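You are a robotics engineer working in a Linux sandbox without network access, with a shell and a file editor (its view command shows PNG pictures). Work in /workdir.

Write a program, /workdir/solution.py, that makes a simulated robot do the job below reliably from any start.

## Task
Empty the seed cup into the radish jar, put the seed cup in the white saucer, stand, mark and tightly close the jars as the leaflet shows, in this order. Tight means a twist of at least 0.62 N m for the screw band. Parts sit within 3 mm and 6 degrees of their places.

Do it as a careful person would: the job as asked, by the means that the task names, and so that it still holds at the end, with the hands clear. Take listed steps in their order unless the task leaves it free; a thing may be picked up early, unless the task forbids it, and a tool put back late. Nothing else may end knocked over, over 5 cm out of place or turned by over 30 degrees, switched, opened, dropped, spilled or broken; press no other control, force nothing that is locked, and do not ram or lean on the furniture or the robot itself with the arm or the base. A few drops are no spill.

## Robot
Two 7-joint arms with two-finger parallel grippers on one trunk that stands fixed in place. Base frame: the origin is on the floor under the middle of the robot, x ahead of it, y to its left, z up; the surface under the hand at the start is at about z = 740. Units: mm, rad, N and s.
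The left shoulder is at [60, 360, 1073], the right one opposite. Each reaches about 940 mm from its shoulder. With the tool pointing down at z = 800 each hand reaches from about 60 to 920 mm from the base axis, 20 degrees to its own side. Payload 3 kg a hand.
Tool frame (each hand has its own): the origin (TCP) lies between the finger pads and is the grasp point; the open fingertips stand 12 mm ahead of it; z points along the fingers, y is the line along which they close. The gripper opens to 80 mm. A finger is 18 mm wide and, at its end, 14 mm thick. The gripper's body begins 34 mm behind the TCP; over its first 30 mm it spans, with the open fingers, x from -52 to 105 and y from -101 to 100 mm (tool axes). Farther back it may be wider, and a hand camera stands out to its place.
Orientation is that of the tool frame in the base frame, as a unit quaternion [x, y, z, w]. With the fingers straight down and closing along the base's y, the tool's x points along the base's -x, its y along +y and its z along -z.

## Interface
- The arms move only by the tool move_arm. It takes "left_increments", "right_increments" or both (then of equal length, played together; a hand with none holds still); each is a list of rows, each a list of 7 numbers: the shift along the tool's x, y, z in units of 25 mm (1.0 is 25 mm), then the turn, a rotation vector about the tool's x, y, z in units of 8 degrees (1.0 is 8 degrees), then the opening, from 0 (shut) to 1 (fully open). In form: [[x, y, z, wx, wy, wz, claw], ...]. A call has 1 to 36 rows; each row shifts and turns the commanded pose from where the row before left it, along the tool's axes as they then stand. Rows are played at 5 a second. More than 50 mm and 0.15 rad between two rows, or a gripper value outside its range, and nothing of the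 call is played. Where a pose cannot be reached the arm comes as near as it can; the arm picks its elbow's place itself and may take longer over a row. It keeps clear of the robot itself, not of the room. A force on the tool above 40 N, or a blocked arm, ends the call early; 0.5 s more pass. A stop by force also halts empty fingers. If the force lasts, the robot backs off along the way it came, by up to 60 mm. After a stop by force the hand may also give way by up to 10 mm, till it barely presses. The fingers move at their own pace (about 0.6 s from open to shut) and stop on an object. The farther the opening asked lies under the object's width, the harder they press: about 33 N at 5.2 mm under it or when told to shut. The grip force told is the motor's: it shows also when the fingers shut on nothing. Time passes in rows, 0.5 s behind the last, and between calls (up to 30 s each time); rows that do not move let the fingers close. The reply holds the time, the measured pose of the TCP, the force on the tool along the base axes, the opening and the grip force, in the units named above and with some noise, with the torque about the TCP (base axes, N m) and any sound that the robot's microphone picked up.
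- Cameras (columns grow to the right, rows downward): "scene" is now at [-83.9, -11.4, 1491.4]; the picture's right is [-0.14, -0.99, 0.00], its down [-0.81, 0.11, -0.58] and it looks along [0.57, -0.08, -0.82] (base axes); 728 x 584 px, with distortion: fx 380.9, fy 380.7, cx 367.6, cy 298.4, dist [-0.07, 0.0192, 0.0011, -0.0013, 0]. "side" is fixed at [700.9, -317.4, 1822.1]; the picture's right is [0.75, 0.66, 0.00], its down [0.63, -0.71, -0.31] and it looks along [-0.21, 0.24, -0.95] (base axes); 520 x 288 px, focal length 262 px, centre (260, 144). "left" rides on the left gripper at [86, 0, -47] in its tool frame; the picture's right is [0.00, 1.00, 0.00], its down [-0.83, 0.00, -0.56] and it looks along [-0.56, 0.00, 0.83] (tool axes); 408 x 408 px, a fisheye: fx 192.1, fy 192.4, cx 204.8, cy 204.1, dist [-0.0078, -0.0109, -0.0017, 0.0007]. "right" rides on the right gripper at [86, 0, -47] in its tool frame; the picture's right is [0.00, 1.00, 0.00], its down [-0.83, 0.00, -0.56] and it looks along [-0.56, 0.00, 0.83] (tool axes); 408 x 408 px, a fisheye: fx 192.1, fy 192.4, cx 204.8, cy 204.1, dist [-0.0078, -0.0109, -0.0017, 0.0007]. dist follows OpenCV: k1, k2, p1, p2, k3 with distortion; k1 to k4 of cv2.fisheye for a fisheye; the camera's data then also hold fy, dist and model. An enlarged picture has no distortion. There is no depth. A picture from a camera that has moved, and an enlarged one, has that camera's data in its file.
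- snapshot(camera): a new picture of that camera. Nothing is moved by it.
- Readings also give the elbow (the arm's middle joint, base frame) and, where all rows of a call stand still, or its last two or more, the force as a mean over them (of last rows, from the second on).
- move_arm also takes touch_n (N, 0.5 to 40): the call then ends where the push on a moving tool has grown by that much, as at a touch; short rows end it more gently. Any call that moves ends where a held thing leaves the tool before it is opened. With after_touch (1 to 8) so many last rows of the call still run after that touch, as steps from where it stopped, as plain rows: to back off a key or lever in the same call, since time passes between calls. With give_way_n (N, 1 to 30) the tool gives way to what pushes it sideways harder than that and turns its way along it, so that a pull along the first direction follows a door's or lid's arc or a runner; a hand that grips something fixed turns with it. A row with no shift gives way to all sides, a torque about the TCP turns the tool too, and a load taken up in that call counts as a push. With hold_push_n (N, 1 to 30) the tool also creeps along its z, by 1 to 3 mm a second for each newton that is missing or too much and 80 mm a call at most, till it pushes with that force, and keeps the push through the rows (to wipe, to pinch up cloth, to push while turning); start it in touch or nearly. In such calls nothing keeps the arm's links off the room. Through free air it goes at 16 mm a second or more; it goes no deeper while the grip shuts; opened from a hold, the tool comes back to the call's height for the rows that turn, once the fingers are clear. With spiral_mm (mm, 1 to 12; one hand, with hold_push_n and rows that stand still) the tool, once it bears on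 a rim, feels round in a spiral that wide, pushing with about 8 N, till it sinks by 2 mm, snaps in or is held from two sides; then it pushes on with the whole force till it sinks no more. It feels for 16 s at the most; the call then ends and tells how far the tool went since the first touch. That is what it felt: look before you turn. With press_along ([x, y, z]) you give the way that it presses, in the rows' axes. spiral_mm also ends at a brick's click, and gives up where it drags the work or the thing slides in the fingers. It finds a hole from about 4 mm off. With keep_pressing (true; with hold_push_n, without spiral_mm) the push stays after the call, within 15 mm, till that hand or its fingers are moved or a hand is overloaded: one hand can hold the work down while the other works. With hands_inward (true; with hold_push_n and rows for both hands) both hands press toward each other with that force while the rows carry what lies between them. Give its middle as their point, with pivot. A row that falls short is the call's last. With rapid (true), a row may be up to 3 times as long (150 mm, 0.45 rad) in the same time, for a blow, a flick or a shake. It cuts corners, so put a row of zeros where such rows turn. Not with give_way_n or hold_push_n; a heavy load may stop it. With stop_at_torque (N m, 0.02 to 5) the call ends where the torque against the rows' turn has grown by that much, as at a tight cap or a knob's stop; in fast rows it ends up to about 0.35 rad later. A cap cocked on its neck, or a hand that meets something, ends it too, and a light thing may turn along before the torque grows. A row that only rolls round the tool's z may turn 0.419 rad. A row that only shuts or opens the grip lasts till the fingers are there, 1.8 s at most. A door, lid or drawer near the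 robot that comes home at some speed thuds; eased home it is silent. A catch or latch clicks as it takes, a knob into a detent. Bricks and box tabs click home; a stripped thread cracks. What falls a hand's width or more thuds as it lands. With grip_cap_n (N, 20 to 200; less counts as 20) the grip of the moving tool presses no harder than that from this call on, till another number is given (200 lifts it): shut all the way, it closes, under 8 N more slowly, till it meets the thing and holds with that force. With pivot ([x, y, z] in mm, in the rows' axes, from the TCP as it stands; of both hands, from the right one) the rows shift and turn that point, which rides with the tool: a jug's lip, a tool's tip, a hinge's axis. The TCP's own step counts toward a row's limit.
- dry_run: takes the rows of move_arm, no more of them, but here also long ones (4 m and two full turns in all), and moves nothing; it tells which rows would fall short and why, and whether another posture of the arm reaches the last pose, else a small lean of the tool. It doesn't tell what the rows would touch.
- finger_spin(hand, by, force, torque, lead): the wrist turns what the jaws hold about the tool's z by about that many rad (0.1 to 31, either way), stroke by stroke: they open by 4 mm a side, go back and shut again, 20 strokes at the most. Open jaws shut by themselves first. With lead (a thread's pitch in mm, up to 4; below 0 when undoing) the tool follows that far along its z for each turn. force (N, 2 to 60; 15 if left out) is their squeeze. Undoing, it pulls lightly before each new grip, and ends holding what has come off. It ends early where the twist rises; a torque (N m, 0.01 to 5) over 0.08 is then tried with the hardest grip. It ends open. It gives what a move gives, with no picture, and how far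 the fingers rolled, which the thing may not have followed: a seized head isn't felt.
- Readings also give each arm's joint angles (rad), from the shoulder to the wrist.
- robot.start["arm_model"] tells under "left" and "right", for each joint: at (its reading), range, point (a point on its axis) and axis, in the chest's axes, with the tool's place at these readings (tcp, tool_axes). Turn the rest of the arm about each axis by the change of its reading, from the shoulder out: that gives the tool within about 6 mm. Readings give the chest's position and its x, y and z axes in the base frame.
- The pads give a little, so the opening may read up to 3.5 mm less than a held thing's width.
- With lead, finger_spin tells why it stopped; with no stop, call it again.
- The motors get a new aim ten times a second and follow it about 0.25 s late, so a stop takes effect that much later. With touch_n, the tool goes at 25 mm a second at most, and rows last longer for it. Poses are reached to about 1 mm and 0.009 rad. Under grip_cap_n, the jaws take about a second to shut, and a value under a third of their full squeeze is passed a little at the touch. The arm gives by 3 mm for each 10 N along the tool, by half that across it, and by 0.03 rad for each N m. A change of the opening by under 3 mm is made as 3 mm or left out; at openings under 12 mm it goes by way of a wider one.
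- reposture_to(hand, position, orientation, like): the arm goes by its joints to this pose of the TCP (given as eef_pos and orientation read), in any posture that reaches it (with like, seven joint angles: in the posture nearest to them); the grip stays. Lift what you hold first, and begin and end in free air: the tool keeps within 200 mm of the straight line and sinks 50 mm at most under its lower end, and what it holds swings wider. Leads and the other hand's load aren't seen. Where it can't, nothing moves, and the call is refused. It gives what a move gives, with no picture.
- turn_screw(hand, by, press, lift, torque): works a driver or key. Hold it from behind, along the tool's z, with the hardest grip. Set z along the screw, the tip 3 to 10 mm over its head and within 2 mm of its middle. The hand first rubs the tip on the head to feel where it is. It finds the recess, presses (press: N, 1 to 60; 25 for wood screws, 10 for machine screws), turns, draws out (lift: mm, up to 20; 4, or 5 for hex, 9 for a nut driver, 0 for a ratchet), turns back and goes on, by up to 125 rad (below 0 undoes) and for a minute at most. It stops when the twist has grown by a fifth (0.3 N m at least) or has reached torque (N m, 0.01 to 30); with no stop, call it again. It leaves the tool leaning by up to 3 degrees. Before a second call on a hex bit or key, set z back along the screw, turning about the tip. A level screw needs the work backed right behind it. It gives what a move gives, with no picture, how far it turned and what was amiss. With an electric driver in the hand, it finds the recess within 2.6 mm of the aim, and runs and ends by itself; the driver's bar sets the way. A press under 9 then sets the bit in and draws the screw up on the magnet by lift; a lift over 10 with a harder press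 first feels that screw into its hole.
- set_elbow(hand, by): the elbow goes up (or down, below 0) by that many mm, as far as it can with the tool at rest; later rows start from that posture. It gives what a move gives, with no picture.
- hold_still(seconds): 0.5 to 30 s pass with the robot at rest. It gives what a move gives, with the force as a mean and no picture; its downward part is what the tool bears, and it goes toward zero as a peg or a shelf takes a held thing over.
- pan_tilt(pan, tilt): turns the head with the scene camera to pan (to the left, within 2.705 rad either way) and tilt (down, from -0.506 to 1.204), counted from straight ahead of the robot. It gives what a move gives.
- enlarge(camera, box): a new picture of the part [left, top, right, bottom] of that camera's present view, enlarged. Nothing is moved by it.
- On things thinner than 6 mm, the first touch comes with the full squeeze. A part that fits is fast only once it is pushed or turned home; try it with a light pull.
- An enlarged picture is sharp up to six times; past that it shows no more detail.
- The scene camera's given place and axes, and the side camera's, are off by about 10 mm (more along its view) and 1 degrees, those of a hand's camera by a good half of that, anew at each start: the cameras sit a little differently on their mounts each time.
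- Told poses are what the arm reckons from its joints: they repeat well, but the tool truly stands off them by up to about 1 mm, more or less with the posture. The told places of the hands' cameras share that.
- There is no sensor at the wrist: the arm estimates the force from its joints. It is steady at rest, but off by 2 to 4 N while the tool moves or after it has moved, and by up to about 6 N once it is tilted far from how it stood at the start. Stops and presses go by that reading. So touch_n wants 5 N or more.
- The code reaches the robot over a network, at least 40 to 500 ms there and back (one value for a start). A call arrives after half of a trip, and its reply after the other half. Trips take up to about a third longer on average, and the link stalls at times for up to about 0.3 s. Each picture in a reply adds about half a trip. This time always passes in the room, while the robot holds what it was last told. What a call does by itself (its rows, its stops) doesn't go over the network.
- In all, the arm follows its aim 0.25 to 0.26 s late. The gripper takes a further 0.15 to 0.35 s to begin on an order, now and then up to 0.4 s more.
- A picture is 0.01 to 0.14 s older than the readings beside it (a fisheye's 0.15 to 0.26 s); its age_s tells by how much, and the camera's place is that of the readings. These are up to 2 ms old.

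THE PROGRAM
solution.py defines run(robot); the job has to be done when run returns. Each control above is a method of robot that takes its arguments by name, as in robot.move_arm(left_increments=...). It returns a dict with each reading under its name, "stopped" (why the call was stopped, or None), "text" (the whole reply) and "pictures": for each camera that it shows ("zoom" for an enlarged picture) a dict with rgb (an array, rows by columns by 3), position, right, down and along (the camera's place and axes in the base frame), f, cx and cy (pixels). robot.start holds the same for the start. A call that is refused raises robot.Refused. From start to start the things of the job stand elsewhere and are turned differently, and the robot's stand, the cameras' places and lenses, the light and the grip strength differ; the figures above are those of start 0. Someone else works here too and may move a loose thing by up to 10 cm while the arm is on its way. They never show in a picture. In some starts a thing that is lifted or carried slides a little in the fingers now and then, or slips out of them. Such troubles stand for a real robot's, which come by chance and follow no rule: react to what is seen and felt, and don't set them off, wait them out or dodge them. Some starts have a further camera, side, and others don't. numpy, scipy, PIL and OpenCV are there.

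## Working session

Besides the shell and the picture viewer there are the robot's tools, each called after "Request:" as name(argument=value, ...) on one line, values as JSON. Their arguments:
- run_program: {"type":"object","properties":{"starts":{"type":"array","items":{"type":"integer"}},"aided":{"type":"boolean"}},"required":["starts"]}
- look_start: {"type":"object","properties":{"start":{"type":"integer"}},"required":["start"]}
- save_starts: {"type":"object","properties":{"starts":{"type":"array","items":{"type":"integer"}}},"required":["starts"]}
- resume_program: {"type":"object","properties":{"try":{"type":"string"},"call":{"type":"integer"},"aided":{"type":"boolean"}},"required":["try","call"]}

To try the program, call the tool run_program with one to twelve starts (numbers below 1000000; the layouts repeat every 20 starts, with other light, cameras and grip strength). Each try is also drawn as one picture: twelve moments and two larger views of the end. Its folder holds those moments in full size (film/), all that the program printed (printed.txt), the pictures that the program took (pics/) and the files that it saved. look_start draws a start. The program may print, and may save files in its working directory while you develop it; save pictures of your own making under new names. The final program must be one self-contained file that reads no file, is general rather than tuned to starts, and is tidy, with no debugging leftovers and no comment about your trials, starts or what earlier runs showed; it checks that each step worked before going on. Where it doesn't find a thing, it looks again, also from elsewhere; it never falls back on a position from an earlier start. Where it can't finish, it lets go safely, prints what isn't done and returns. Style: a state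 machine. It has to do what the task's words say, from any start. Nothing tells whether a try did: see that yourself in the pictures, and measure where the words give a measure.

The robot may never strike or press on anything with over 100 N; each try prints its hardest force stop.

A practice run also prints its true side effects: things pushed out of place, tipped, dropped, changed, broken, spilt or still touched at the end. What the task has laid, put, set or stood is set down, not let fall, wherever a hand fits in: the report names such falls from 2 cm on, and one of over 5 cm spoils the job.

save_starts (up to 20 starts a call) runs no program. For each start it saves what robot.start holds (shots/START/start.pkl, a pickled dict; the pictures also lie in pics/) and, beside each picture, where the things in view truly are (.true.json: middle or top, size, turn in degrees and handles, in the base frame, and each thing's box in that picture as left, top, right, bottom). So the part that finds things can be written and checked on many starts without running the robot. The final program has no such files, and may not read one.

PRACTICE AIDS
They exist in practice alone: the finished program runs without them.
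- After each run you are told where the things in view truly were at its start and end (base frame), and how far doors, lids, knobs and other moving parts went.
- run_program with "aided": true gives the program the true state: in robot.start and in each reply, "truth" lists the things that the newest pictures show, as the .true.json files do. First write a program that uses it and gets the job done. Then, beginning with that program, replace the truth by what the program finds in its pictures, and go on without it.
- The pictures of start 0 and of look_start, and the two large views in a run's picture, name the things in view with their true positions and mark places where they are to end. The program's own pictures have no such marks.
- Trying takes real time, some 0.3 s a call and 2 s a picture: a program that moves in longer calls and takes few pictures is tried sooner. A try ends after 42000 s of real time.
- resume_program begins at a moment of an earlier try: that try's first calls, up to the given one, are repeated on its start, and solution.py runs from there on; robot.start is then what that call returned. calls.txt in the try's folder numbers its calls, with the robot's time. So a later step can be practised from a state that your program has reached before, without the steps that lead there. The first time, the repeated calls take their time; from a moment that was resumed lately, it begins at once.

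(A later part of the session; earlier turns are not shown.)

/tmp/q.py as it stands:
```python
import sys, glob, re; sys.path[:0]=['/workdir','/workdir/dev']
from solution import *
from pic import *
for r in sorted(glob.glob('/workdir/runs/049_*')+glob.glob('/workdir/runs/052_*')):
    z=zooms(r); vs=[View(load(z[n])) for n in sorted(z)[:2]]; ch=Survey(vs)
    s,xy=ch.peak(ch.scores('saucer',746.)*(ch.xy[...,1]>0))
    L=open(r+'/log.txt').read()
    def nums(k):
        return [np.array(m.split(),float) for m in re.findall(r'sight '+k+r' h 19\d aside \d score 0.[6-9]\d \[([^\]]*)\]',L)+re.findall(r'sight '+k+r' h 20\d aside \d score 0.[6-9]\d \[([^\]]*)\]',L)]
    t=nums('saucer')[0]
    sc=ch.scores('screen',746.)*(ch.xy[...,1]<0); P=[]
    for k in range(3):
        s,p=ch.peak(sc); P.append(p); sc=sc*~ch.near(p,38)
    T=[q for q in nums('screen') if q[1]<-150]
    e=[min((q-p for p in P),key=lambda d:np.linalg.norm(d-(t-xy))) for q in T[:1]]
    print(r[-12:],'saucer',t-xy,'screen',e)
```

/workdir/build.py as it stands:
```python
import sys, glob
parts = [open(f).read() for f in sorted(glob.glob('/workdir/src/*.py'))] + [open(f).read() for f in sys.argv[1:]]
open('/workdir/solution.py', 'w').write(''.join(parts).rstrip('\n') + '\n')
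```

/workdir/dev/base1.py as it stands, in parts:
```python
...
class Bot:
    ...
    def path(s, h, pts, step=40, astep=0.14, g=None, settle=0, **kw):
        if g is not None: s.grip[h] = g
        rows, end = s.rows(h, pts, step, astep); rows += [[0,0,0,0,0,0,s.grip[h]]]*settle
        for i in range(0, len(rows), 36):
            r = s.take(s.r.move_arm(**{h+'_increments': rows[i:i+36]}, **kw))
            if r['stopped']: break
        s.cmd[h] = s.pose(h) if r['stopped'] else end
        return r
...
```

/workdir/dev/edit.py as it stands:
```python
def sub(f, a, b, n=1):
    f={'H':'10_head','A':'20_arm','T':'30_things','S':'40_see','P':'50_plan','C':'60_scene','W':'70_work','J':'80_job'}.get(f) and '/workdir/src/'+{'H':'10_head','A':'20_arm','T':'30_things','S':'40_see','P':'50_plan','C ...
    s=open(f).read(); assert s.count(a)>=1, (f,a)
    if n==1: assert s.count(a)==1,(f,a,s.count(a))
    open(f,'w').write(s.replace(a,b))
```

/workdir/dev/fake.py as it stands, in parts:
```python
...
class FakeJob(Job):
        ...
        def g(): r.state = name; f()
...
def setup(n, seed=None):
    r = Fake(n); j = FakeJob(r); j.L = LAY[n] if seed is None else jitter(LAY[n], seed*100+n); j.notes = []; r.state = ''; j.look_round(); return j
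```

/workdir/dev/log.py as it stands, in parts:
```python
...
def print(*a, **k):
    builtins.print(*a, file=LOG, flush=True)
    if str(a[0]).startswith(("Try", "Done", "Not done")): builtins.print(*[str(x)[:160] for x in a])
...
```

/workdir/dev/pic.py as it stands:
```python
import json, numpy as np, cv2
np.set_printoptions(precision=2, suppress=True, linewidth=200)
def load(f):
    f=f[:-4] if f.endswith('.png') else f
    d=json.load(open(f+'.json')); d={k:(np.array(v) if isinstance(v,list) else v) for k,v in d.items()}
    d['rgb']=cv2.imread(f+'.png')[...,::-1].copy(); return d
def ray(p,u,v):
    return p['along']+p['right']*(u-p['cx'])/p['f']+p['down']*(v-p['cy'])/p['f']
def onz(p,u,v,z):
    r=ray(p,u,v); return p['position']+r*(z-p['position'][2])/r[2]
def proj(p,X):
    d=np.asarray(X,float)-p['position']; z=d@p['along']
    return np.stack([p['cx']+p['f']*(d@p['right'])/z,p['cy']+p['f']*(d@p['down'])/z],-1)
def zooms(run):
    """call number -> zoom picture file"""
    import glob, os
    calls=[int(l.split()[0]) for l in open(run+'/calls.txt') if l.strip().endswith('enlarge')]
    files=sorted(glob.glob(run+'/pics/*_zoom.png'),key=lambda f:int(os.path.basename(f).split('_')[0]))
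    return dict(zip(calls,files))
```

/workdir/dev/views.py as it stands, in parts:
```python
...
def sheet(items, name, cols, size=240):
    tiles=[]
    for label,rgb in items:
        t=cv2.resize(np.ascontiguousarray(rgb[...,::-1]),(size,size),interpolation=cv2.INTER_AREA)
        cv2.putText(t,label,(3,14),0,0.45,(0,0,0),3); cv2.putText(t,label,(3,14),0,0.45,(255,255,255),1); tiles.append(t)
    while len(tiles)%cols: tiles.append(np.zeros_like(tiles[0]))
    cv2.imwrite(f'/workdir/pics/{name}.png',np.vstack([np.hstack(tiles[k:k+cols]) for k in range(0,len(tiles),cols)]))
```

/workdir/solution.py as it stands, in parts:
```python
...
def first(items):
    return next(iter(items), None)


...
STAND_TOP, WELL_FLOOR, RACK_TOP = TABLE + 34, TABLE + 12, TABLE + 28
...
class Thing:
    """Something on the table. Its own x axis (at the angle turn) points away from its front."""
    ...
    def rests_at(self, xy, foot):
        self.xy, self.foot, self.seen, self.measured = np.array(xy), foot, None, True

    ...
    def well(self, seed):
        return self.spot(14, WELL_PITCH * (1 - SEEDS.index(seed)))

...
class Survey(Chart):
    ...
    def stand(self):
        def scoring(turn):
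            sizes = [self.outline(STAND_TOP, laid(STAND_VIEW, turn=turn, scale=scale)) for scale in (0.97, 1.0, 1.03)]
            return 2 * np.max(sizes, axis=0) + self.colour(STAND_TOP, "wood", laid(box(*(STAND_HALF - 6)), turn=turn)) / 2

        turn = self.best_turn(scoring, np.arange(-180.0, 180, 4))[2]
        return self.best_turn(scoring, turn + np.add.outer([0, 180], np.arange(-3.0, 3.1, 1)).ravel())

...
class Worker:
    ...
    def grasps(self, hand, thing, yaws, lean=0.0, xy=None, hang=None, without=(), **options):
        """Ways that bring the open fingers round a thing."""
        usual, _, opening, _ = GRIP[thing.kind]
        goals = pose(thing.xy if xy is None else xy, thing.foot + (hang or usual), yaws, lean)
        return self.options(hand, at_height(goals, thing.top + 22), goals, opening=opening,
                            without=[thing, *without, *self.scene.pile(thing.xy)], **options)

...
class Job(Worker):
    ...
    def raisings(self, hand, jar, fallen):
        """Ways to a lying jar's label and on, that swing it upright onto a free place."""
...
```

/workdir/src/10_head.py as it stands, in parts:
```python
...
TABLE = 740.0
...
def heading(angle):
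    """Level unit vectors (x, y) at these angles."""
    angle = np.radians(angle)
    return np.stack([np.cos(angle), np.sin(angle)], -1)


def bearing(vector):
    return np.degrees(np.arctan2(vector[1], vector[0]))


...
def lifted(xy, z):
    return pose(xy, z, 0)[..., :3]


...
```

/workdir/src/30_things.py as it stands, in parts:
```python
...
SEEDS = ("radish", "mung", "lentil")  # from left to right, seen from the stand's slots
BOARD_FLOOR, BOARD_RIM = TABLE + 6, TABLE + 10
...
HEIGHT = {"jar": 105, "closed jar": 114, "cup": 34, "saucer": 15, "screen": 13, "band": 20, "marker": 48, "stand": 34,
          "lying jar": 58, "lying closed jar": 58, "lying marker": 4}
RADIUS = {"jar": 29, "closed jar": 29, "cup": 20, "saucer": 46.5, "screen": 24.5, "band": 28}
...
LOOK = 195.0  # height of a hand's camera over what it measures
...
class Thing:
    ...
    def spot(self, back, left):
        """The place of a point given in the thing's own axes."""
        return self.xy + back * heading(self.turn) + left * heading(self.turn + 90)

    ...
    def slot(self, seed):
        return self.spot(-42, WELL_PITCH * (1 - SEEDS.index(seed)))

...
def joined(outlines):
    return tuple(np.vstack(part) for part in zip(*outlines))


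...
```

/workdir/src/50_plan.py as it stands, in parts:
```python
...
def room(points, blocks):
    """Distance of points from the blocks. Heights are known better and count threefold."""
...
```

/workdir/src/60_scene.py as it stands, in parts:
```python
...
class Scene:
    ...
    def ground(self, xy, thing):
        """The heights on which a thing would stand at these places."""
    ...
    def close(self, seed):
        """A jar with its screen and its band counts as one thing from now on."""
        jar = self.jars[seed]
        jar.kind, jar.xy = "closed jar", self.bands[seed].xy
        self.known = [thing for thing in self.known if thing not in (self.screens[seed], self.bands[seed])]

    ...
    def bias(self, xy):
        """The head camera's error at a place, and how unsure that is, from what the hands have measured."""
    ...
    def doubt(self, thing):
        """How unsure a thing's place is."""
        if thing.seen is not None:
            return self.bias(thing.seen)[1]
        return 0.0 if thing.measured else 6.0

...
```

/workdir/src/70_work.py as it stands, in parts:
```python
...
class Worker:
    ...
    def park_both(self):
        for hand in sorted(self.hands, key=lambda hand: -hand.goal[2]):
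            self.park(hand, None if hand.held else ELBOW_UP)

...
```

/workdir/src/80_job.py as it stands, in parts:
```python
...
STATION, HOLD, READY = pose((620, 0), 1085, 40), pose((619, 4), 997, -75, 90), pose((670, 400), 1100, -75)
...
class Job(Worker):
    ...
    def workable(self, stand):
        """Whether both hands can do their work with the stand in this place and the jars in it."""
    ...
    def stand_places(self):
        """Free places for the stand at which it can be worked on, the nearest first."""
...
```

```bash
cd /workdir; grep "sight saucer" runs/049_start104/log.txt | head -3; sed -i 's/sight .+k+r. h 19\\d aside \\d score 0.\[6-9\]\\d/sight '"'"'+k+r'"'"' h \\d+ aside \\d+ score 0.[6-9]\\d/' /tmp/q.py; python3 /tmp/q.py;  grep -H "left the tool" runs/0{19,20,34,36,49,52}*/printed.txt | cut -c6-110
```

```text
[75 148s]   sight saucer h 211 aside 1 score 0.90 [576.5 401.4] moved [-0.1  0. ] dz -0.2 err None tilt None
[81 162s]   sight saucer h 139 aside 17 score 0.66 [575.8 402.2] moved [-0.7  0.9] dz -1.4 err None tilt None
[88 173s]   sight saucer h 218 aside 2 score 0.89 [576.5 401.5] moved [-1.8  0.1] dz -0.1 err None tilt None
049_start104 saucer [24.5 17.4] screen [array([22.3,  0.6])]
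049_start105 saucer [7.5 3.9] screen [array([ 5.2, -2.3])]
049_start106 saucer [-3.9  4.5] screen [array([-7.2, 15.9])]
049_start107 saucer [-8.5 -2.8] screen [array([-13.6,  -4.7])]
049_start108 saucer [ 2.6 -9.4] screen []
049_start109 saucer [ 4.6 25.3] screen [array([ 1.1, 14.5])]
049_start110 saucer [ 8.8 -3.8] screen [array([  2.4, -12.8])]
049_start111 saucer [-8.8 -0.9] screen [array([ -3.2, -16.1])]
049_start112 saucer [-12.1  10.3] screen [array([-7.9,  5.6])]
049_start113 saucer [-17.8  -4.5] screen [array([-15.5,   3.4])]
049_start114 saucer [ 3.6 -5.2] screen [array([ 3.3, -6.1])]
049_start115 saucer [16.5 24.1] screen [array([19. , 10.4])]
052_start116 saucer [27.   4.5] screen [array([18.9, -8.7])]
052_start117 saucer [18.1  3.3] screen [array([18.1, -5.3])]
052_start118 saucer [-12.9  -2.4] screen [array([-13.5,   1.9])]
052_start119 saucer [-18.7  -0.2] screen [array([-22.9,   0.3])]
052_start120 saucer [-16.1 -18. ] screen [array([-29.2,   8.4])]
052_start121 saucer [  7.8 -27.2] screen [array([  2.7, -16. ])]
052_start122 saucer [ -9.2 -12.6] screen []
052_start123 saucer [-48.6 -19.4] screen []
052_start128 saucer [-25.  -46.2] screen [array([ -2.1, -18.2])]
052_start148 saucer [7.4 9.9] screen [array([ 4.2, -3.7])]
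019_start46/printed.txt:Trying to bring the stand within reach: the left hand was stopped in row 5 (left 
019_start46/printed.txt:Trying to stand the radish jar: the left hand was stopped in row 5 (left hand): t
019_start46/printed.txt:Trying to put a band on the lentil jar: the right hand was stopped in row 14 (rig
019_start47/printed.txt:Trying to put a band on the lentil jar: the right hand was stopped in row 9 (righ
019_start48/printed.txt:Trying to stand the mung jar: the left hand was stopped in row 1 (left hand): the
020_start53/printed.txt:Trying to bring the stand within reach: the left hand was stopped in row 4 (left 
020_start53/printed.txt:Trying to bring the stand within reach: the left hand was stopped in row 5 (left 
034_start58/printed.txt:Trying to put a band on the lentil jar: the right hand was stopped in row 6 (righ
034_start59/printed.txt:Trying to tighten the mung jar: the right hand was stopped in row 4 (right hand):
034_start69/printed.txt:Trying to bring the stand within reach: the left hand was stopped in row 7 (left 
034_start69/printed.txt:Trying to stand the radish jar: the left hand was stopped in row 3 (left hand): t
036_start70/printed.txt:Trying to put a screen on the radish jar: the right hand was stopped in row 17 (r
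036_start71/printed.txt:Trying to mark the lentil jar: the right hand was stopped in row 2 (right hand): 
036_start71/printed.txt:Trying to mark the lentil jar: the right hand was stopped in row 2 (right hand): 
036_start72/printed.txt:Trying to check the lentil marker: the right hand was stopped in row 1 (right han
036_start72/printed.txt:Trying to check the lentil marker: the right hand was stopped in row 1 (right han
036_start78/printed.txt:Trying to stand the mung jar: the left hand was stopped in row 4 (left hand): the
036_start79/printed.txt:Trying to mark the radish jar: the right hand was stopped in row 4 (right hand): 
036_start80/printed.txt:Trying to stand the radish jar: the left hand was stopped in row 1 (left hand): t
036_start81/printed.txt:Trying to put a band on the mung jar: the right hand was stopped in row 8 (right 
052_start121/printed.txt:Trying to put a band on the lentil jar: the right hand was stopped in row 19 (ri
052_start122/printed.txt:Trying to stand the radish jar: the left hand was stopped in row 3 (left hand): 
052_start122/printed.txt:Trying to stand the lentil jar: the left hand was stopped in row 6 (left hand): 
052_start128/printed.txt:Trying to put a band on the lentil jar: the right hand was stopped in row 7 (rig
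052_start128/printed.txt:Trying to tighten the mung jar: the right hand was stopped in row 4 (right hand)
```

```bash
cd /workdir; cd dev; python3 - <<'E'
from edit import sub
sub('H','from scipy.spatial.transform import Rotation','from scipy.spatial.distance import cdist\nfrom scipy.spatial.transform import Rotation')
sub('C','''        """The head camera's error at a place, and how unsure that is, from what the hands have measured."""
        def kernel(a, b):
            return 15.0 ** 2 + 0.015 ** 2 * (a - [650, 0]) @ (b - [650, 0]).T

        xy = np.atleast_2d(xy)
        if not self.pairs:
            return np.zeros(2), 16.0
        seen, true = np.array(self.pairs).transpose(1, 0, 2)
''','''        """The head camera's error at a place, and how unsure that is, from what the hands have measured.

        Only the most measurements that agree count, as a thing may have been moved in between.
        """
        def kernel(a, b):
            return HEAD_ERROR ** 2 + 0.02 ** 2 * (a - [650, 0]) @ (b - [650, 0]).T

        xy = np.atleast_2d(xy)
        if not self.pairs:
            return np.zeros(2), HEAD_ERROR
        seen, true = np.array(self.pairs).transpose(1, 0, 2)
        agree = cdist(true - seen, true - seen) < 9 + 0.055 * cdist(seen, seen)
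        sound = agree[np.argmax(agree.sum(1) - np.linalg.norm(true - seen, axis=1) / 1000)]
        seen, true = seen[sound], true[sound]
''')
sub('C','''        if thing.seen is not None and np.linalg.norm(xy - thing.xy) < 8 + 2.5 * self.doubt(thing):''','''        if thing.seen is not None:''')
sub('C','''"stand": 1.4}
''','''"stand": 1.4}
HEAD_ERROR = 25.0  # how far from its true place the head's camera may show a thing
''')
E
cd ..; python3 build.py; grep -n "lying" runs/052_start122/log.txt | head; grep "sight well\|sight cup\|sight jar" runs/052_start122/log.txt | cut -c1-90 | tail -22; python3 -c "
import pickle; print(pickle.load(open('dev/lay.pkl','rb'))[2])"
```

```text
55:[241 394s]   sight lying jar h 194 aside 1 score 0.43 [642.9 204.3] moved [-0.1  0.4] dz 0.7 err None tilt None
60:[272 436s]   sight lying jar h 195 aside 1 score 0.43 [642.5 204.4] moved [-0.5  0.6] dz 0.8 err None tilt None
65:[303 479s]   sight lying jar h 195 aside 2 score 0.44 [642.8 204.2] moved [-0.2  0.4] dz 0.8 err None tilt None
70:[334 522s]   sight lying jar h 196 aside 2 score 0.45 [642.8 204.3] moved [-0.   0.7] dz 0.4 err None tilt None
75:[365 566s]   sight lying jar h 196 aside 2 score 0.43 [642.7 204.3] moved [-0.3  0.5] dz 0.7 err None tilt None
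80:[396 609s]   sight lying jar h 196 aside 1 score 0.44 [643.  204.2] moved [0.1 0.6] dz 0.8 err None tilt None
85:[427 654s]   sight lying jar h 197 aside 2 score 0.45 [642.7 204.1] moved [-0.1  0.5] dz 0.7 err None tilt None
90:[458 698s]   sight lying jar h 197 aside 2 score 0.45 [642.7 204.5] moved [-0.1  0.8] dz 0.3 err None tilt None
[42 75s]   sight jar h 194 aside 1 score 0.90 [766.2 208.4] moved [-3.8  0.3] dz 1.8 err N
[48 86s]   sight cup h 114 aside 22 score 0.84 [563.1 226.2] moved [-0.8  0.2] dz -0.6 err
[55 99s]   sight jar h 129 aside 10 score 0.59 [730.4 298.2] moved [-0.3 -0.4] dz -3.3 err
[56 99s]   sight cup h 83 aside 22 score 0.82 [721.9 267.2] moved [-0.2 -0.3] dz -0.3 err 
[78 150s]   sight cup h 195 aside 1 score 0.87 [602.2 336.8] moved [-0.6 -0.6] dz 0.6 err 
[98 178s]   sight jar h 194 aside 2 score 0.89 [730.8 298.5] moved [ 0.1 -0.1] dz 1.2 err 
[121 221s]   sight jar h 194 aside 2 score 0.90 [733.1 298.4] moved [0.1 3.3] dz 0.9 err N
[134 238s]   sight well h 264 aside 3 score 0.83 [630.8  94.9] moved [ 0.9 -0.2] dz 0.3 er
[145 258s]   sight jar h 195 aside 1 score 0.88 [631.   95.2] moved [0.2 0.2] dz 2.5 err N
[148 261s]   sight jar h 195 aside 1 score 0.87 [765.5 384.5] moved [-0.1 -0. ] dz 2.7 err
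[161 280s]   sight well h 265 aside 0 score 0.84 [632.3   9.2] moved [1. 0.] dz -0.3 err N
[172 300s]   sight jar h 195 aside 1 score 0.86 [632.7   8.8] moved [ 0.4 -0.3] dz 2.5 err
[175 303s]   sight jar h 195 aside 1 score 0.90 [765.8 208.4] moved [-0.4 -0. ] dz 1.7 err
[210 350s]   sight jar h 194 aside 0 score 0.24 [795.9 201.9] moved [30.1 -6.4] dz 3.0 err
[232 384s]   sight jar h 195 aside 0 score 0.22 [793.  204.4] moved [27.2 -4. ] dz 13.2 er
[263 426s]   sight jar h 195 aside 1 score 0.38 [670.6 201.3] moved [27.7 -3. ] dz 3.8 err
[294 469s]   sight jar h 195 aside 1 score 0.37 [670.8 202. ] moved [28.2 -2.4] dz 3.7 err
[325 512s]   sight jar h 195 aside 2 score 0.37 [671.1 201.5] moved [28.3 -2.7] dz 4.0 err
[356 556s]   sight jar h 196 aside 2 score 0.37 [671.1 201.2] moved [28.3 -3.1] dz 3.9 err
[387 599s]   sight jar h 197 aside 2 score 0.38 [671.  201.1] moved [28.3 -3.2] dz 4.2 err
[418 643s]   sight jar h 196 aside 2 score 0.37 [671.2 201.2] moved [28.2 -3. ] dz 3.9 err
[449 688s]   sight jar h 197 aside 2 score 0.37 [671. 201.] moved [28.3 -3.1] dz 4.1 err N
{'stand': ([617.0, 8.0], 1.0), 'band board': (array([ 693.01523048, -344.25475936]), -1.0), 'jar board': (array([683., 288.]), np.float64(0.0)), 'leaflet': (array([901.,  -6.]), np.float64(-3.0)), 'saucer': [602.0, 336.0], 'cup': [563.0, 225.0], 'jars': {'radish': [730.0, 297.0], 'mung': [765.0, 383.0], 'lentil': [765.0, 207.0]}, 'markers': {'radish': [791.0, -426.0], 'mung': [794.0, -266.0], 'lentil': [793.0, -346.0]}, 'screens': [[573.0, -245.0], [593.0, -342.0], [610.0, -422.0]], 'bands': [[656.0, -256.0], [688.0, -344.0], [686.0, -432.0]]}
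```

```bash
cd /workdir; cat > /tmp/q.py <<'E'
import sys; sys.path[:0]=['/workdir','/workdir/dev']
from fake import *
import solution as S
j=setup(2); sc=j.scene
for s in ('radish','mung'): sc.jars[s].rests_at(sc.stand.well(s),WELL_FLOOR); sc.jars[s].placed=True
sc.cup.rests_at(sc.saucer.xy,750)
jar=sc.jars['lentil']; f=Thing('lying jar',(643,204),180.,'lentil'); f.foot=746; jar.xy=f.xy
h=j.left
print(first(j.raisings(h,jar,f)))
S.rank_ways, rw = diag, S.rank_ways
for lean in (15,0,-15): list(j.grasps(h,f,f.turn+np.arange(-540,541,360),lean))
E
python3 /tmp/q.py; python3 - <<'E'
import sys; sys.path[:0]=['/workdir','/workdir/dev']
from pic import *; from views import *
z=zooms('/workdir/runs/052_start122')
sheet([(str(n),load(z[n])['rgb']) for n in sorted(z) if 213<=n<=241][-8:],'a',4,360)
E
```

```text
None
yaw      -360    0  360  720
stretch   481  481  481  481
clear     -20  -20  -20  -20
spare    -215   68 -461 -1094
which       7    4    7    7
miss        0    0    0    0
jump        6    6   11   20
arm        60   60   60   60

yaw      -360    0  360  720
stretch   523  523  523  523
clear     -19  -19  -19  -19
spare    -236   71 -453 -1081
which       7    4    7    7
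miss        0    0    0    0
jump        5    5    8   15
arm        60   60   60   60

yaw      -360    0  360  720
stretch   575  575  575  575
clear     -20  -20  -20  -20
spare    -247   72 -449 -1075
which       7    4    7    7
miss        0    0    0    0
jump        6    5   10   19
arm        60   60   60   60
```

View /workdir/pics/a.png

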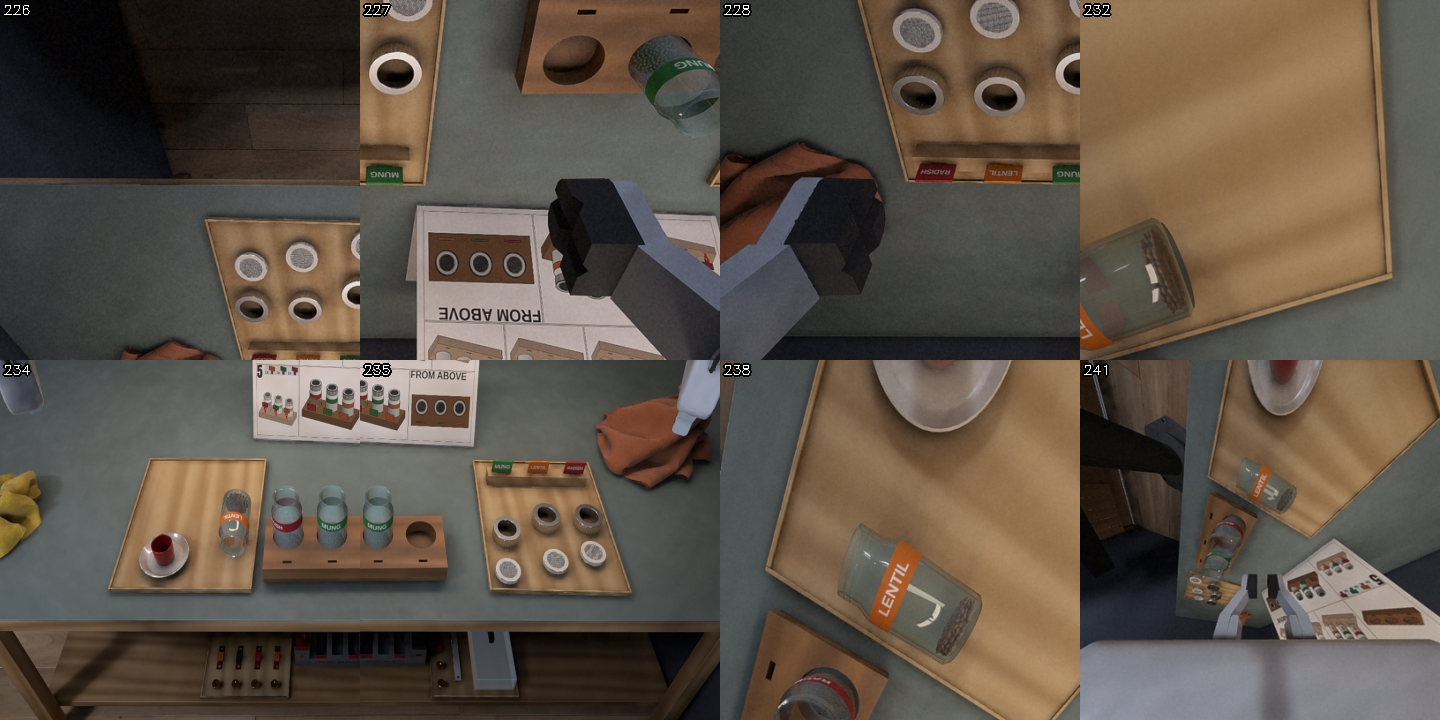

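```bash
cd /workdir; grep -n -B12 -A8 "Trying to stand the radish" runs/052_start119/log.txt | cut -c1-150 | head -5; awk '/tighten the radish jar/{f=1} f' runs/052_start119/log.txt | cut -c1-170 | head -80
```

```text
131-[669 1082s]    landed [ 2.3 -3.1 20.8] 
132-[674 1087s]    landed [ 1.3  0.4 21.5] 
133-[679 1092s]    landed [ 2.9  2.2 22.1] 
134-[684 1097s]    landed [-3.2  2.1 22.3] 
135-[687 1101s]    landed [-3.1 -1.7 22.1] 
[555 945s] tighten the radish jar
[560 956s]   sight closed jar h 195 aside 1 score 0.85 [641.3  41.8] moved [0.1 0.3] dz -0.3 err None tilt None
[566 962s]   sight closed jar h 73 aside 84 score 0.69 [641.4  41.8] moved [0.1 0. ] dz 2.7 err None tilt None
[597 998s]   twist 0.88 grip 27.8 30.0 -1/2 1/2 0/2 1/2 0/2 0/2 3/7 3/8 4/8 2/7 3/6 3/5 4/6 6/8 7/11 10/13 gap 54.7 56.6 F [ 0.1  0.6 -1.8]
The radish jar's band took 0.88 N m.
[603 1007s] stand the radish jar
[606 1011s]   sight well h 282 aside 0 score 0.85 [640.3  42.3] moved [1.6 1.2] dz 2.8 err None tilt None
[612 1023s]    landed [ 0.2  0.1 21.4] 
[617 1028s]    landed [-0.4 -0.1 21.7] 
[622 1033s]    landed [ 1.4  0.3 21.4] 
[625 1037s]    landed [-0.1  2.1 22.3] 
[630 1042s]    landed [ 1.  -1.6 21. ] 
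[634 1046s]    landed [-1.5  1.4 22. ] 
[639 1052s]    landed [-1.2 -2.1 21.6] 
[644 1056s]    landed [ 1.6  2.8 21.8] 
[649 1061s]    landed [-2.1 -0.2 21.8] 
[654 1066s]    landed [ 3.2 -0.6 21.6] 
[659 1072s]    landed [ 0.8 -4.  20.9] 
[664 1077s]    landed [-1.2  4.  22.1] 
[669 1082s]    landed [ 2.3 -3.1 20.8] 
[674 1087s]    landed [ 1.3  0.4 21.5] 
[679 1092s]    landed [ 2.9  2.2 22.1] 
[684 1097s]    landed [-3.2  2.1 22.3] 
[687 1101s]    landed [-3.1 -1.7 22.1] 
[692 1106s]    landed [-0.5  0.3 21.7] 
[697 1111s]    landed [ 0.6 -1.7 21.2] 
[700 1115s]    landed [-1.4 -4.5 21.4] 
[705 1120s]    landed [ 1.  5. 22.] 
[710 1125s]    landed [-4.1  0.4 22.5] 
[715 1130s]    landed [-0.   1.8 21.8] 
[720 1135s]    landed [ 4.7  1.  22.3] 
Trying to stand the radish jar: the radish closed jar stops 22 mm over its seat
[728 1151s]    landed [ 0.4 -0.2 21.4] 
[733 1156s]    landed [-0.1  0.7 21.7] 
[738 1161s]    landed [ 0.7 -0.9 21.4] 
[743 1166s]    landed [ 2.4  0.7 22. ] 
[748 1171s]    landed [-1.5 -2.1 20.6] 
[753 1176s]    landed [-1.3 -0.3 21.4] 
[758 1182s]    landed [ 0.9  1.9 21.9] 
[763 1187s]    landed [ 2.3 -1.6 22. ] 
[766 1190s]    landed [ 0.1 -2.5 21.4] 
[771 1195s]    landed [-1.5  2.1 21.9] 
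[776 1200s]    landed [ 1.5 -0.1 21.6] 
[781 1205s]    landed [ 2.6  3.  22.3] 
[786 1210s]    landed [-2.6 -1.2 21.1] 
[789 1214s]    landed [ 3.3 -0.2 22. ] 
[794 1219s]    landed [-2.5  1.  21.7] 
[798 1223s]    landed [ 0.   0.2 21.4] 
[802 1228s]    landed [ 1.  -3.1 21.8] 
[807 1233s]    landed [-0.2  2.9 21.9] 
[812 1238s]    landed [-1.7 -3.3 20.9] 
[815 1241s]    landed [ 3.6  0.9 21.9] 
[820 1247s]    landed [-0.1 -2.3 21.3] 
[825 1252s]    landed [ 2.4 -2.9 22.1] 
[830 1257s]    landed [ 1.6  2.  21.9] 
[835 1262s]    landed [-0.2 -4.2 21.6] 
Trying to recover: the radish closed jar stops 22 mm over its seat
[842 1281s]    landed [ 0.3 -0.2  2.5] 
[850 1290s] stand the radish jar
[853 1298s]   sight closed jar h 194 aside 1 score 0.71 [ 488. -154.] moved [8. 6.] dz -1.3 err None tilt None
[856 1300s]   sight closed jar h 194 aside 1 score 0.68 [ 488. -154.] moved [ 0. -0.] dz -1.0 err None tilt None
[861 1305s]   sight closed jar h 74 aside 84 score 0.80 [ 487.3 -153.9] moved [-0.7  0.1] dz 2.7 err None tilt None
[868 1316s]   sight well h 281 aside 1 score 0.85 [640.4  42.2] moved [1.7 1.1] dz 3.1 err None tilt None
[873 1330s]    landed [ 0.1 -0.1  0.2] 
[878 1335s]   sight closed jar h 195 aside 1 score 0.86 [641.1  42.3] moved [0.7 0.1] dz -0.2 err None tilt None
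[878 1335s] tighten the mung jar
[881 1339s]   sight closed jar h 194 aside 1 score 0.82 [640.3 -43.4] moved [ 0.1 -0. ] dz 0.0 err None tilt None
[887 1344s]   sight closed jar h 74 aside 84 score 0.69 [640.3 -43.1] moved [0.  0.3] dz 2.4 err None tilt None
[930 1390s]   twist 0.95 grip 28.6 27.7 -2/2 -1/2 -2/2 -1/2 -1/2 -1/2 2/6 2/5 1/5 2/7 4/8 4/6 2/6 4/7 5/8 7/9 8/9 8/9 6/7 3/7 4/8 4/7 5/8 3/6 1/6 5/7 8/9 8/12 10/11 gap 5
The mung jar's band took 0.95 N m.
[936 1400s] stand the mung jar
[939 1402s]   sight well h 283 aside 0 score 0.85 [640.4 -43.6] moved [2.2 1.4] dz 2.6 err None tilt None
[945 1418s]    landed [0.5 0.1 0.5] 
[950 1422s]   sight closed jar h 195 aside 1 score 0.83 [640.  -43.8] moved [-0.4 -0.3] dz -0.2 err None tilt None
[950 1422s] tighten the lentil jar
[953 1425s]   sight closed jar h 195 aside 1 score 0.79 [ 641.3 -129.7] moved [-0.   0.2] dz 0.0 err None tilt None
[959 1431s]   sight closed jar h 74 aside 84 score 0.73 [ 640.9 -129.1] moved [-0.4  0.6] dz 2.5 err None tilt None
[992 1468s]   twist 1.06 grip 28.6 30.1 -0/-1 -0/-1 0/-0 -0/-1 -1/-1 -1/-1 4/5 6/7 9/8 7/9 6/8 5/8 5/7 4/5 2/2 3/4 8/10 10/13 gap 54.7 56.3 F [-2.5 -2.  -1.2]
The lentil jar's band took 1.06 N m.
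[998 1478s] stand the lentil jar
```

```bash
cd /workdir; awk '/put a screen on the radish jar/{f=1} f' runs/052_start128/log.txt | cut -c1-130 | head -75; grep -h "  twist " runs/052_*/log.txt | cut -c1-50
```

```text
[262 464s] put a screen on the radish jar
[266 471s]   sight screen h 196 aside 1 score 0.86 [ 633.9 -366.2] moved [-0.1 -4.3] dz -0.3 err None tilt None
[271 481s]   sight screen h 71 aside 90 score 0.78 [ 635.2 -364.5] moved [1.3 1.7] dz 1.5 err None tilt None
[278 493s]   sight jar h 195 aside 1 score 0.86 [678.7 117.7] moved [0.7 0.2] dz 4.2 err None tilt None
[284 502s]    landed [ 0.1 -0.4  4.9] 
[289 507s]    landed [0.2 0.3 5.1] 
[294 512s]    landed [-0.1 -0.9  5. ] 
[299 517s]    landed [ 1.7 -0.4  5.1] 
[302 520s]    landed [-1.2  0.3  4.9] 
[307 526s]    landed [ 0.9 -1.6  5.1] 
[312 531s]    landed [-0.9 -0.4  5.1] 
[317 536s]    landed [-1.1 -1.8  4.9] 
[322 542s]    landed [-0.1  1.4  4.9] 
[326 546s]    landed [1.3 0.7 4.7] 
[331 551s]    landed [-1.7 -0.8  4.7] 
[336 556s]    landed [ 2.3 -1.7  5.1] 
[341 562s]    landed [ 0.1 -2.3  4.6] 
[346 567s]    landed [-1.5  0.8  4.8] 
[351 572s]    landed [-2.6 -0.2  5. ] 
[356 578s]    landed [ 1.9 -0.1  4.6] 
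[361 583s]    landed [ 0.7 -2.3  4.8] 
[366 588s]    landed [-1.8  1.7  4.8] 
[369 591s]    landed [0.8 1.7 4.6] 
[374 596s]    landed [ 2.9 -0.6  4.9] 
[379 602s]    landed [2.4 0.8 5. ] 
[384 607s]    landed [ 1.9 -2.4  4.9] 
[388 611s]    landed [-2.8 -1.7  4.8] 
[393 616s]    landed [-0.   1.6  4.9] 
Trying to put a screen on the radish jar: the screen stops 5 mm over its seat
[401 636s]    landed [-0.3  0.3  4.5] 
[406 641s] put a screen on the radish jar
[409 649s]   sight screen h 195 aside 0 score 0.86 [ 633.8 -365.7] moved [-0.1  0.5] dz -0.7 err None tilt None
[414 659s]   sight screen h 71 aside 89 score 0.78 [ 635.  -364.2] moved [1.2 1.6] dz 1.4 err None tilt None
[421 672s]   sight jar h 196 aside 1 score 0.85 [678.8 117. ] moved [ 0.1 -0.7] dz 4.9 err None tilt None
[427 681s]    landed [0.2 0.2 5.2] 
[432 686s]    landed [-0.3  0.7  5.1] 
[437 692s]    landed [ 0.5 -0.9  5.3] 
[440 695s]    landed [1.3 0.5 5.4] 
[445 700s]    landed [-0.8 -0.1  4.9] 
[450 706s]    landed [0.6 2.  5.1] 
[455 711s]    landed [ 2.6 -0.8  5.2] 
[458 714s]    landed [-1.1  1.1  4.9] 
[463 720s]    landed [-0.4 -1.4  4.9] 
[468 725s]    landed [-1.6 -0.4  4.8] 
[473 730s]    landed [ 1.4 -1.9  5.2] 
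[478 735s]    landed [-0.7  1.3  4.9] 
[482 740s]    landed [2.  1.1 5. ] 
[487 744s]    landed [-2.1  0.5  5. ] 
[492 750s]    landed [-0.6  2.2  4.9] 
[497 755s]    landed [-2.   1.7  4.8] 
[502 760s]    landed [ 0.8 -0.1  5. ] 
[507 766s]    landed [-1.8 -1.4  4.9] 
[512 771s]    landed [ 0.2 -2.4  5. ] 
[517 776s]    landed [2.7 0.8 5.4] 
[522 781s]    landed [1.6 2.6 5.2] 
[527 786s]    landed [-0.1  2.4  4.7] 
[532 791s]    landed [ 3.  -1.1  5.3] 
[536 796s]    landed [-1.8  2.9  4.8] 
Trying to put a screen on the radish jar: the screen stops 5 mm over its seat
[544 815s]    landed [0.2 0.4 4.7] 
[550 822s] put a screen on the radish jar
[553 829s]   sight screen h 195 aside 0 score 0.85 [ 640.8 -359.6] moved [0.8 0.4] dz -0.7 err None tilt None
[559 839s]   sight screen h 71 aside 89 score 0.83 [ 640.7 -357.5] moved [-0.1  2.1] dz 1.3 err None tilt None
[566 851s]   sight jar h 195 aside 2 score 0.85 [678.7 117.6] moved [-0.1  0.6] dz 4.3 err None tilt None
[572 861s]    landed [-0.4  0.3 -0.3] 
[577 866s]   sight screen h 195 aside 1 score 0.89 [678.8 117.5] moved [ 0.1 -0.1] dz 0.7 err None tilt None
[577 866s] put a screen on the mung jar
[580 870s]   sight screen h 194 aside 2 score 0.87 [ 632.  -204.1] moved [ 1.7 -0.7] dz -0.5 err None tilt None
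[586 879s]   sight screen h 71 aside 90 score 0.82 [ 630.4 -202.9] moved [-1.6  1.2] dz 1.6 err None tilt None
[593 890s]   sight jar h 195 aside 1 score 0.88 [700.1  33.9] moved [1.1 0.3] dz 4.9 err None tilt None
[599 899s]    landed [0.2 0.3 0. ] 
[604 904s]   sight screen h 195 aside 1 score 0.89 [700.3  34. ] moved [0.2 0.1] dz 0.4 err None tilt None
[604 904s] put a screen on the lentil jar
[607 908s]   sight screen h 194 aside 1 score 0.88 [ 642.5 -278.3] moved [ 1.5 -1.2] dz -0.5 err None tilt None
[613 918s]   sight screen h 71 aside 90 score 0.83 [ 641.5 -277.5] moved [-1.   0.8] dz 1.6 err None tilt None
[573 1072s]   twist 0.83 grip 35.1 34.8 2/-1 1/-1 
[628 1160s]   twist 1.03 grip 35.2 33.5 1/-2 1/-3 
[685 1250s]   twist 0.97 grip 33.7 34.8 -0/-3 -1/-
[597 954s]   twist 0.86 grip 35.8 33.3 -2/2 -1/2 -
[662 1038s]   twist 0.99 grip 34.7 33.5 -0/3 -1/3 
[736 1127s]   twist 0.87 grip 34.3 37.1 1/3 -0/3 -
[626 1291s]   twist 0.86 grip 35.4 37.4 1/0 1/0 1/
[686 1395s]   twist 0.87 grip 35.1 35.2 -0/1 1/1 1
[769 1527s]   twist 0.84 grip 36.2 33.4 -1/1 -1/1 
[597 998s]   twist 0.88 grip 27.8 30.0 -1/2 1/2 0/
[930 1390s]   twist 0.95 grip 28.6 27.7 -2/2 -1/2 
[992 1468s]   twist 1.06 grip 28.6 30.1 -0/-1 -0/-
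[638 1112s]   twist 0.88 grip 31.8 32.3 1/1 0/1 0/
[709 1212s]   twist 0.78 grip 32.3 33.2 2/2 2/3 2/
[783 1312s]   twist 0.9 grip 32.3 32.6 1/2 1/2 2/2
[1034 1559s]   twist 0.91 grip 35.7 34.4 1/3 1/3 1
[1123 1681s]   twist 1.02 grip 34.8 35.7 1/2 2/2 2
[1177 1756s]   twist 0.96 grip 36.5 35.9 1/4 0/4 1
[620 1099s]   twist 0.97 grip 43.9 44.6 1/-0 1/-1 
[678 1181s]   twist 0.94 grip 43.3 42.6 3/2 3/2 3/
[731 1259s]   twist 1.0 grip 44.7 43.1 2/0 2/0 2/0
```

```bash
cd /workdir; nproc; cat > dev/t13.py <<'E'
"""offline: how often is there a way to raise a lying jar. usage: t13.py layouts closed n"""
import sys; sys.path[:0]=['/workdir','/workdir/dev']
from fake import *
def scene_at(n, closed, rng):
    j=setup(n); sc=j.scene; j.robot.state=''
    if not j.workable(sc.stand):
        p=STANDS.setdefault(n, None) or first(j.stand_places()); STANDS[n]=p; sc.stand.xy, sc.stand.turn=p.xy,p.turn
    sc.stand.measured=sc.stand.placed=sc.cup.placed=sc.saucer.placed=True
    sc.cup.rests_at(sc.saucer.xy,750); k=rng.integers(3)
    for s in SEEDS if closed else SEEDS[:k]:
        sc.jars[s].rests_at(sc.stand.well(s),WELL_FLOOR); sc.jars[s].placed=True
        if closed:
            sc.bands[s].xy=sc.jars[s].xy; sc.close(s); sc.bands[s].placed=sc.screens[s].placed=True
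            sc.markers[s].rests_at(sc.stand.slot(s),WELL_FLOOR); sc.markers[s].turn=sc.stand.turn; sc.markers[s].placed=True
    jar=sc.jars[SEEDS[k]]; jar.placed=False; a=jar.xy.copy(); b=STATION[:2] if closed else sc.stand.well(jar.seed)
    while True:
        f=Thing('lying '+jar.kind,a+(b-a)*rng.uniform(0,0.8)+rng.normal(0,70,2),rng.uniform(-180,180),jar.seed)
        pts=np.array([f.spot(u,v) for u in (-67,-40,-15,10,38) for v in (-26,0,26)])
        mid=np.array([f.spot(u,0) for u in (-67,-40,-15,10,38)]); g=sc.ground(mid,f)
        blocks=[b_ for b_ in sc.blocks(jar) if b_[-1]>BOARD_RIM]
        if room(lifted(pts,745),blocks).min()>1 and g.max()==g.min() and f.xy[0]>440: break
    f.foot=g[0]; jar.xy=f.xy; jar.foot=f.foot
    return j,jar,f
STANDS={}
if __name__=='__main__':
  for n in eval(sys.argv[1]):
    rng=np.random.default_rng(n); out=[]
    for _ in range(int(sys.argv[3])):
        j,jar,f=scene_at(n,int(sys.argv[2]),rng); sc=j.scene; h=j.right if int(sys.argv[2]) else j.left; j.park_both(); t0=time.time()
        yaws=f.turn+np.arange(-540,541,180); jars=list(sc.jars.values())
        if first(j.raisings(h,jar,f)): r='ok'
        elif first(j.grasps(h,f,yaws)): r='grasp'
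        elif first(j.grasps(j.left if h is j.right else j.right,f,yaws)): r='other'
        elif first(j.grasps(h,f,yaws,without=jars)): r='jars'
        elif first(j.grasps(h,f,yaws,hang=50)): r='cage'
        elif first(j.grasps(h,f,yaws,hang=50,without=jars)): r='jars+cage'
        else: r=f'none{f.xy.round()}'
        out.append(r+(f'({time.time()-t0:.0f}s)' if time.time()-t0>10 else ''))
    print(n,*out,flush=True)
E
export OMP_NUM_THREADS=1; (timeout 560 python3 dev/t13.py "range(20)" 0 6 > /tmp/a.txt 2>&1 & timeout 560 python3 dev/t13.py "range(20)" 1 6 > /tmp/b.txt 2>&1; wait); cat /tmp/a.txt; echo; cat /tmp/b.txt
```

```text
2
0 ok ok grasp ok ok grasp
1 ok ok ok jars ok grasp
2 ok ok jars jars jars jars+cage
3 ok jars jars ok ok ok
4 ok ok ok grasp ok ok
5 grasp jars ok ok none[731.  73.] ok
6 grasp jars jars+cage jars jars grasp
7 ok ok ok ok ok ok
Traceback (most recent call last):
  File "/workdir/dev/t13.py", line 29, in <module>
    j,jar,f=scene_at(n,int(sys.argv[2]),rng); sc=j.scene; h=j.right if int(sys.argv[2]) else j.left; j.park_both(); t0=time.time()
            ~~~~~~~~^^^^^^^^^^^^^^^^^^^^^^^^
  File "/workdir/dev/t13.py", line 7, in scene_at
    p=STANDS.setdefault(n, None) or first(j.stand_places()); STANDS[n]=p; sc.stand.xy, sc.stand.turn=p.xy,p.turn
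                                                                                                     ^^^^
AttributeError: 'NoneType' object has no attribute 'xy'

0 ok none[808. -35.] cage none[ 592. -121.] ok ok
1 jars+cage jars other ok jars cage
2 ok jars ok grasp jars+cage jars
3 none[728.  37.] grasp grasp ok none[722.  37.] ok
4 ok grasp ok none[756.  30.] grasp none[526.  55.]
5 jars+cage ok other ok jars ok
6 ok none[ 542. -107.] ok jars+cage ok ok
7 grasp jars cage jars+cage ok ok
Traceback (most recent call last):
  File "/workdir/dev/t13.py", line 29, in <module>
    j,jar,f=scene_at(n,int(sys.argv[2]),rng); sc=j.scene; h=j.right if int(sys.argv[2]) else j.left; j.park_both(); t0=time.time()
            ~~~~~~~~^^^^^^^^^^^^^^^^^^^^^^^^
  File "/workdir/dev/t13.py", line 7, in scene_at
    p=STANDS.setdefault(n, None) or first(j.stand_places()); STANDS[n]=p; sc.stand.xy, sc.stand.turn=p.xy,p.turn
                                                                                                     ^^^^
AttributeError: 'NoneType' object has no attribute 'xy'
```

```bash
cd /workdir; cp -r src bak/src_v6
cd dev; python3 - <<'E'
from edit import sub
# --- things
sub('T','''          "lying jar": 58, "lying closed jar": 58, "lying marker": 4}''','''          "lying jar": 58, "lying closed jar": 58, "lying marker": 4, "lying band": 56}''')
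sub('T','''        self.xy, self.turn, self.foot = np.array(xy, float), turn, TABLE
''','''        self.xy, self.turn, self.foot = np.array(xy, float), turn, TABLE
        self.tilt = 0  # of a lying band: how far its top is tipped toward its own x axis
''')
sub('T','''def sides(start, end, half):''','''def band_middle(tilt):
    """Height of a tipped band's middle over its foot."""
    return float(abs(heading(tilt)) @ [HEIGHT["band"] / 2, RADIUS["band"]])


def tipped_band(tilt):
    """Points and normals of a band whose top is tipped toward the x axis, as seen from over its middle."""
    def arc(radius, height, start, end):
        forward, across = radius * heading(np.linspace(start, end, (end - start) // 3)).T
        along, up = np.outer(heading(-tilt), forward) + height * heading(90 - tilt)[:, None]
        points = np.stack([along, across], -1) * (LOOK / (LOOK - up))[:, None]
        return points, heading(bearing(np.gradient(points, axis=0).T) - 90)

    upper, hole, start = (10, 19.65, 90) if tilt <= 90 else (-10, 26.0, 90)
    reach = 10 * heading(tilt)[1]
    face = [arc(28, upper, 90, 270)] if tilt == 90 else [arc(28, upper, 0, 360), arc(hole, upper, 0, 360)]
    return joined([*face, arc(28, -upper, start, start + 180), sides(-reach, reach, 28)])


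def sides(start, end, half):''')
E
```

```text
(no output)
```

```bash
cd /workdir; sed -n 415,446p runs/052_start121/calls.txt; sed -n 85,100p runs/052_start121/log.txt | cut -c1-160
```

```text
415 788.8 s move_arm
416 790.0 s move_arm
417 791.4 s move_arm
418 796.2 s move_arm
419 797.6 s move_arm
420 799.0 s move_arm
421 800.4 s move_arm
422 805.0 s move_arm
423 806.5 s reposture_to
424 806.8 s enlarge
425 807.2 s enlarge
426 812.8 s move_arm
427 814.0 s move_arm
428 814.3 s enlarge
429 814.7 s enlarge
430 815.2 s enlarge
431 815.6 s enlarge
432 818.6 s move_arm
433 821.0 s move_arm
434 822.1 s move_arm
435 822.5 s enlarge
436 822.9 s enlarge
437 823.3 s enlarge
438 823.8 s enlarge
439 826.7 s move_arm
440 829.8 s move_arm
441 831.0 s move_arm
442 831.3 s enlarge
443 832.9 s move_arm
444 834.3 s move_arm
445 836.6 s move_arm
446 836.9 s enlarge
[404 768s] put a band on the lentil jar
[407 774s]   sight band h 190 aside 1 score 0.83 [ 607.5 -405.3] moved [ 0.1 -0.2] dz 0.7 err None tilt None
[413 785s]   sight band h 65 aside 85 score 0.85 [ 607.2 -404.2] moved [-0.3  1.1] dz 2.9 err None tilt None
   [418] heard: thud
   [418] stopped: stopped in row 19 (right hand): the held thing left the tool; the commanded pose is now the measured one
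Trying to put a band on the lentil jar: the right hand was stopped in row 19 (right hand): the held thing left the tool; the commanded pose is now the measured 
[425 806s]   overlook left
[432 819s]   overlook right
[439 827s] put a band on the lentil jar
[442 831s]   sight band h 194 aside 1 score 0.07 [ 597.6 -418.1] moved [ -9.9 -12.8] dz 5.5 err None tilt None
Trying to put a band on the lentil jar: no band is seen where it was
[447 837s]   overlook left
[454 848s]   overlook right
[461 856s] put a band on the lentil jar
[464 860s]   sight band h 194 aside 0 score 0.08 [ 624.1 -417. ] moved [ 16.6 -11.7] dz 11.4 err None tilt None
Trying to put a band on the lentil jar: no band is seen where it was
```

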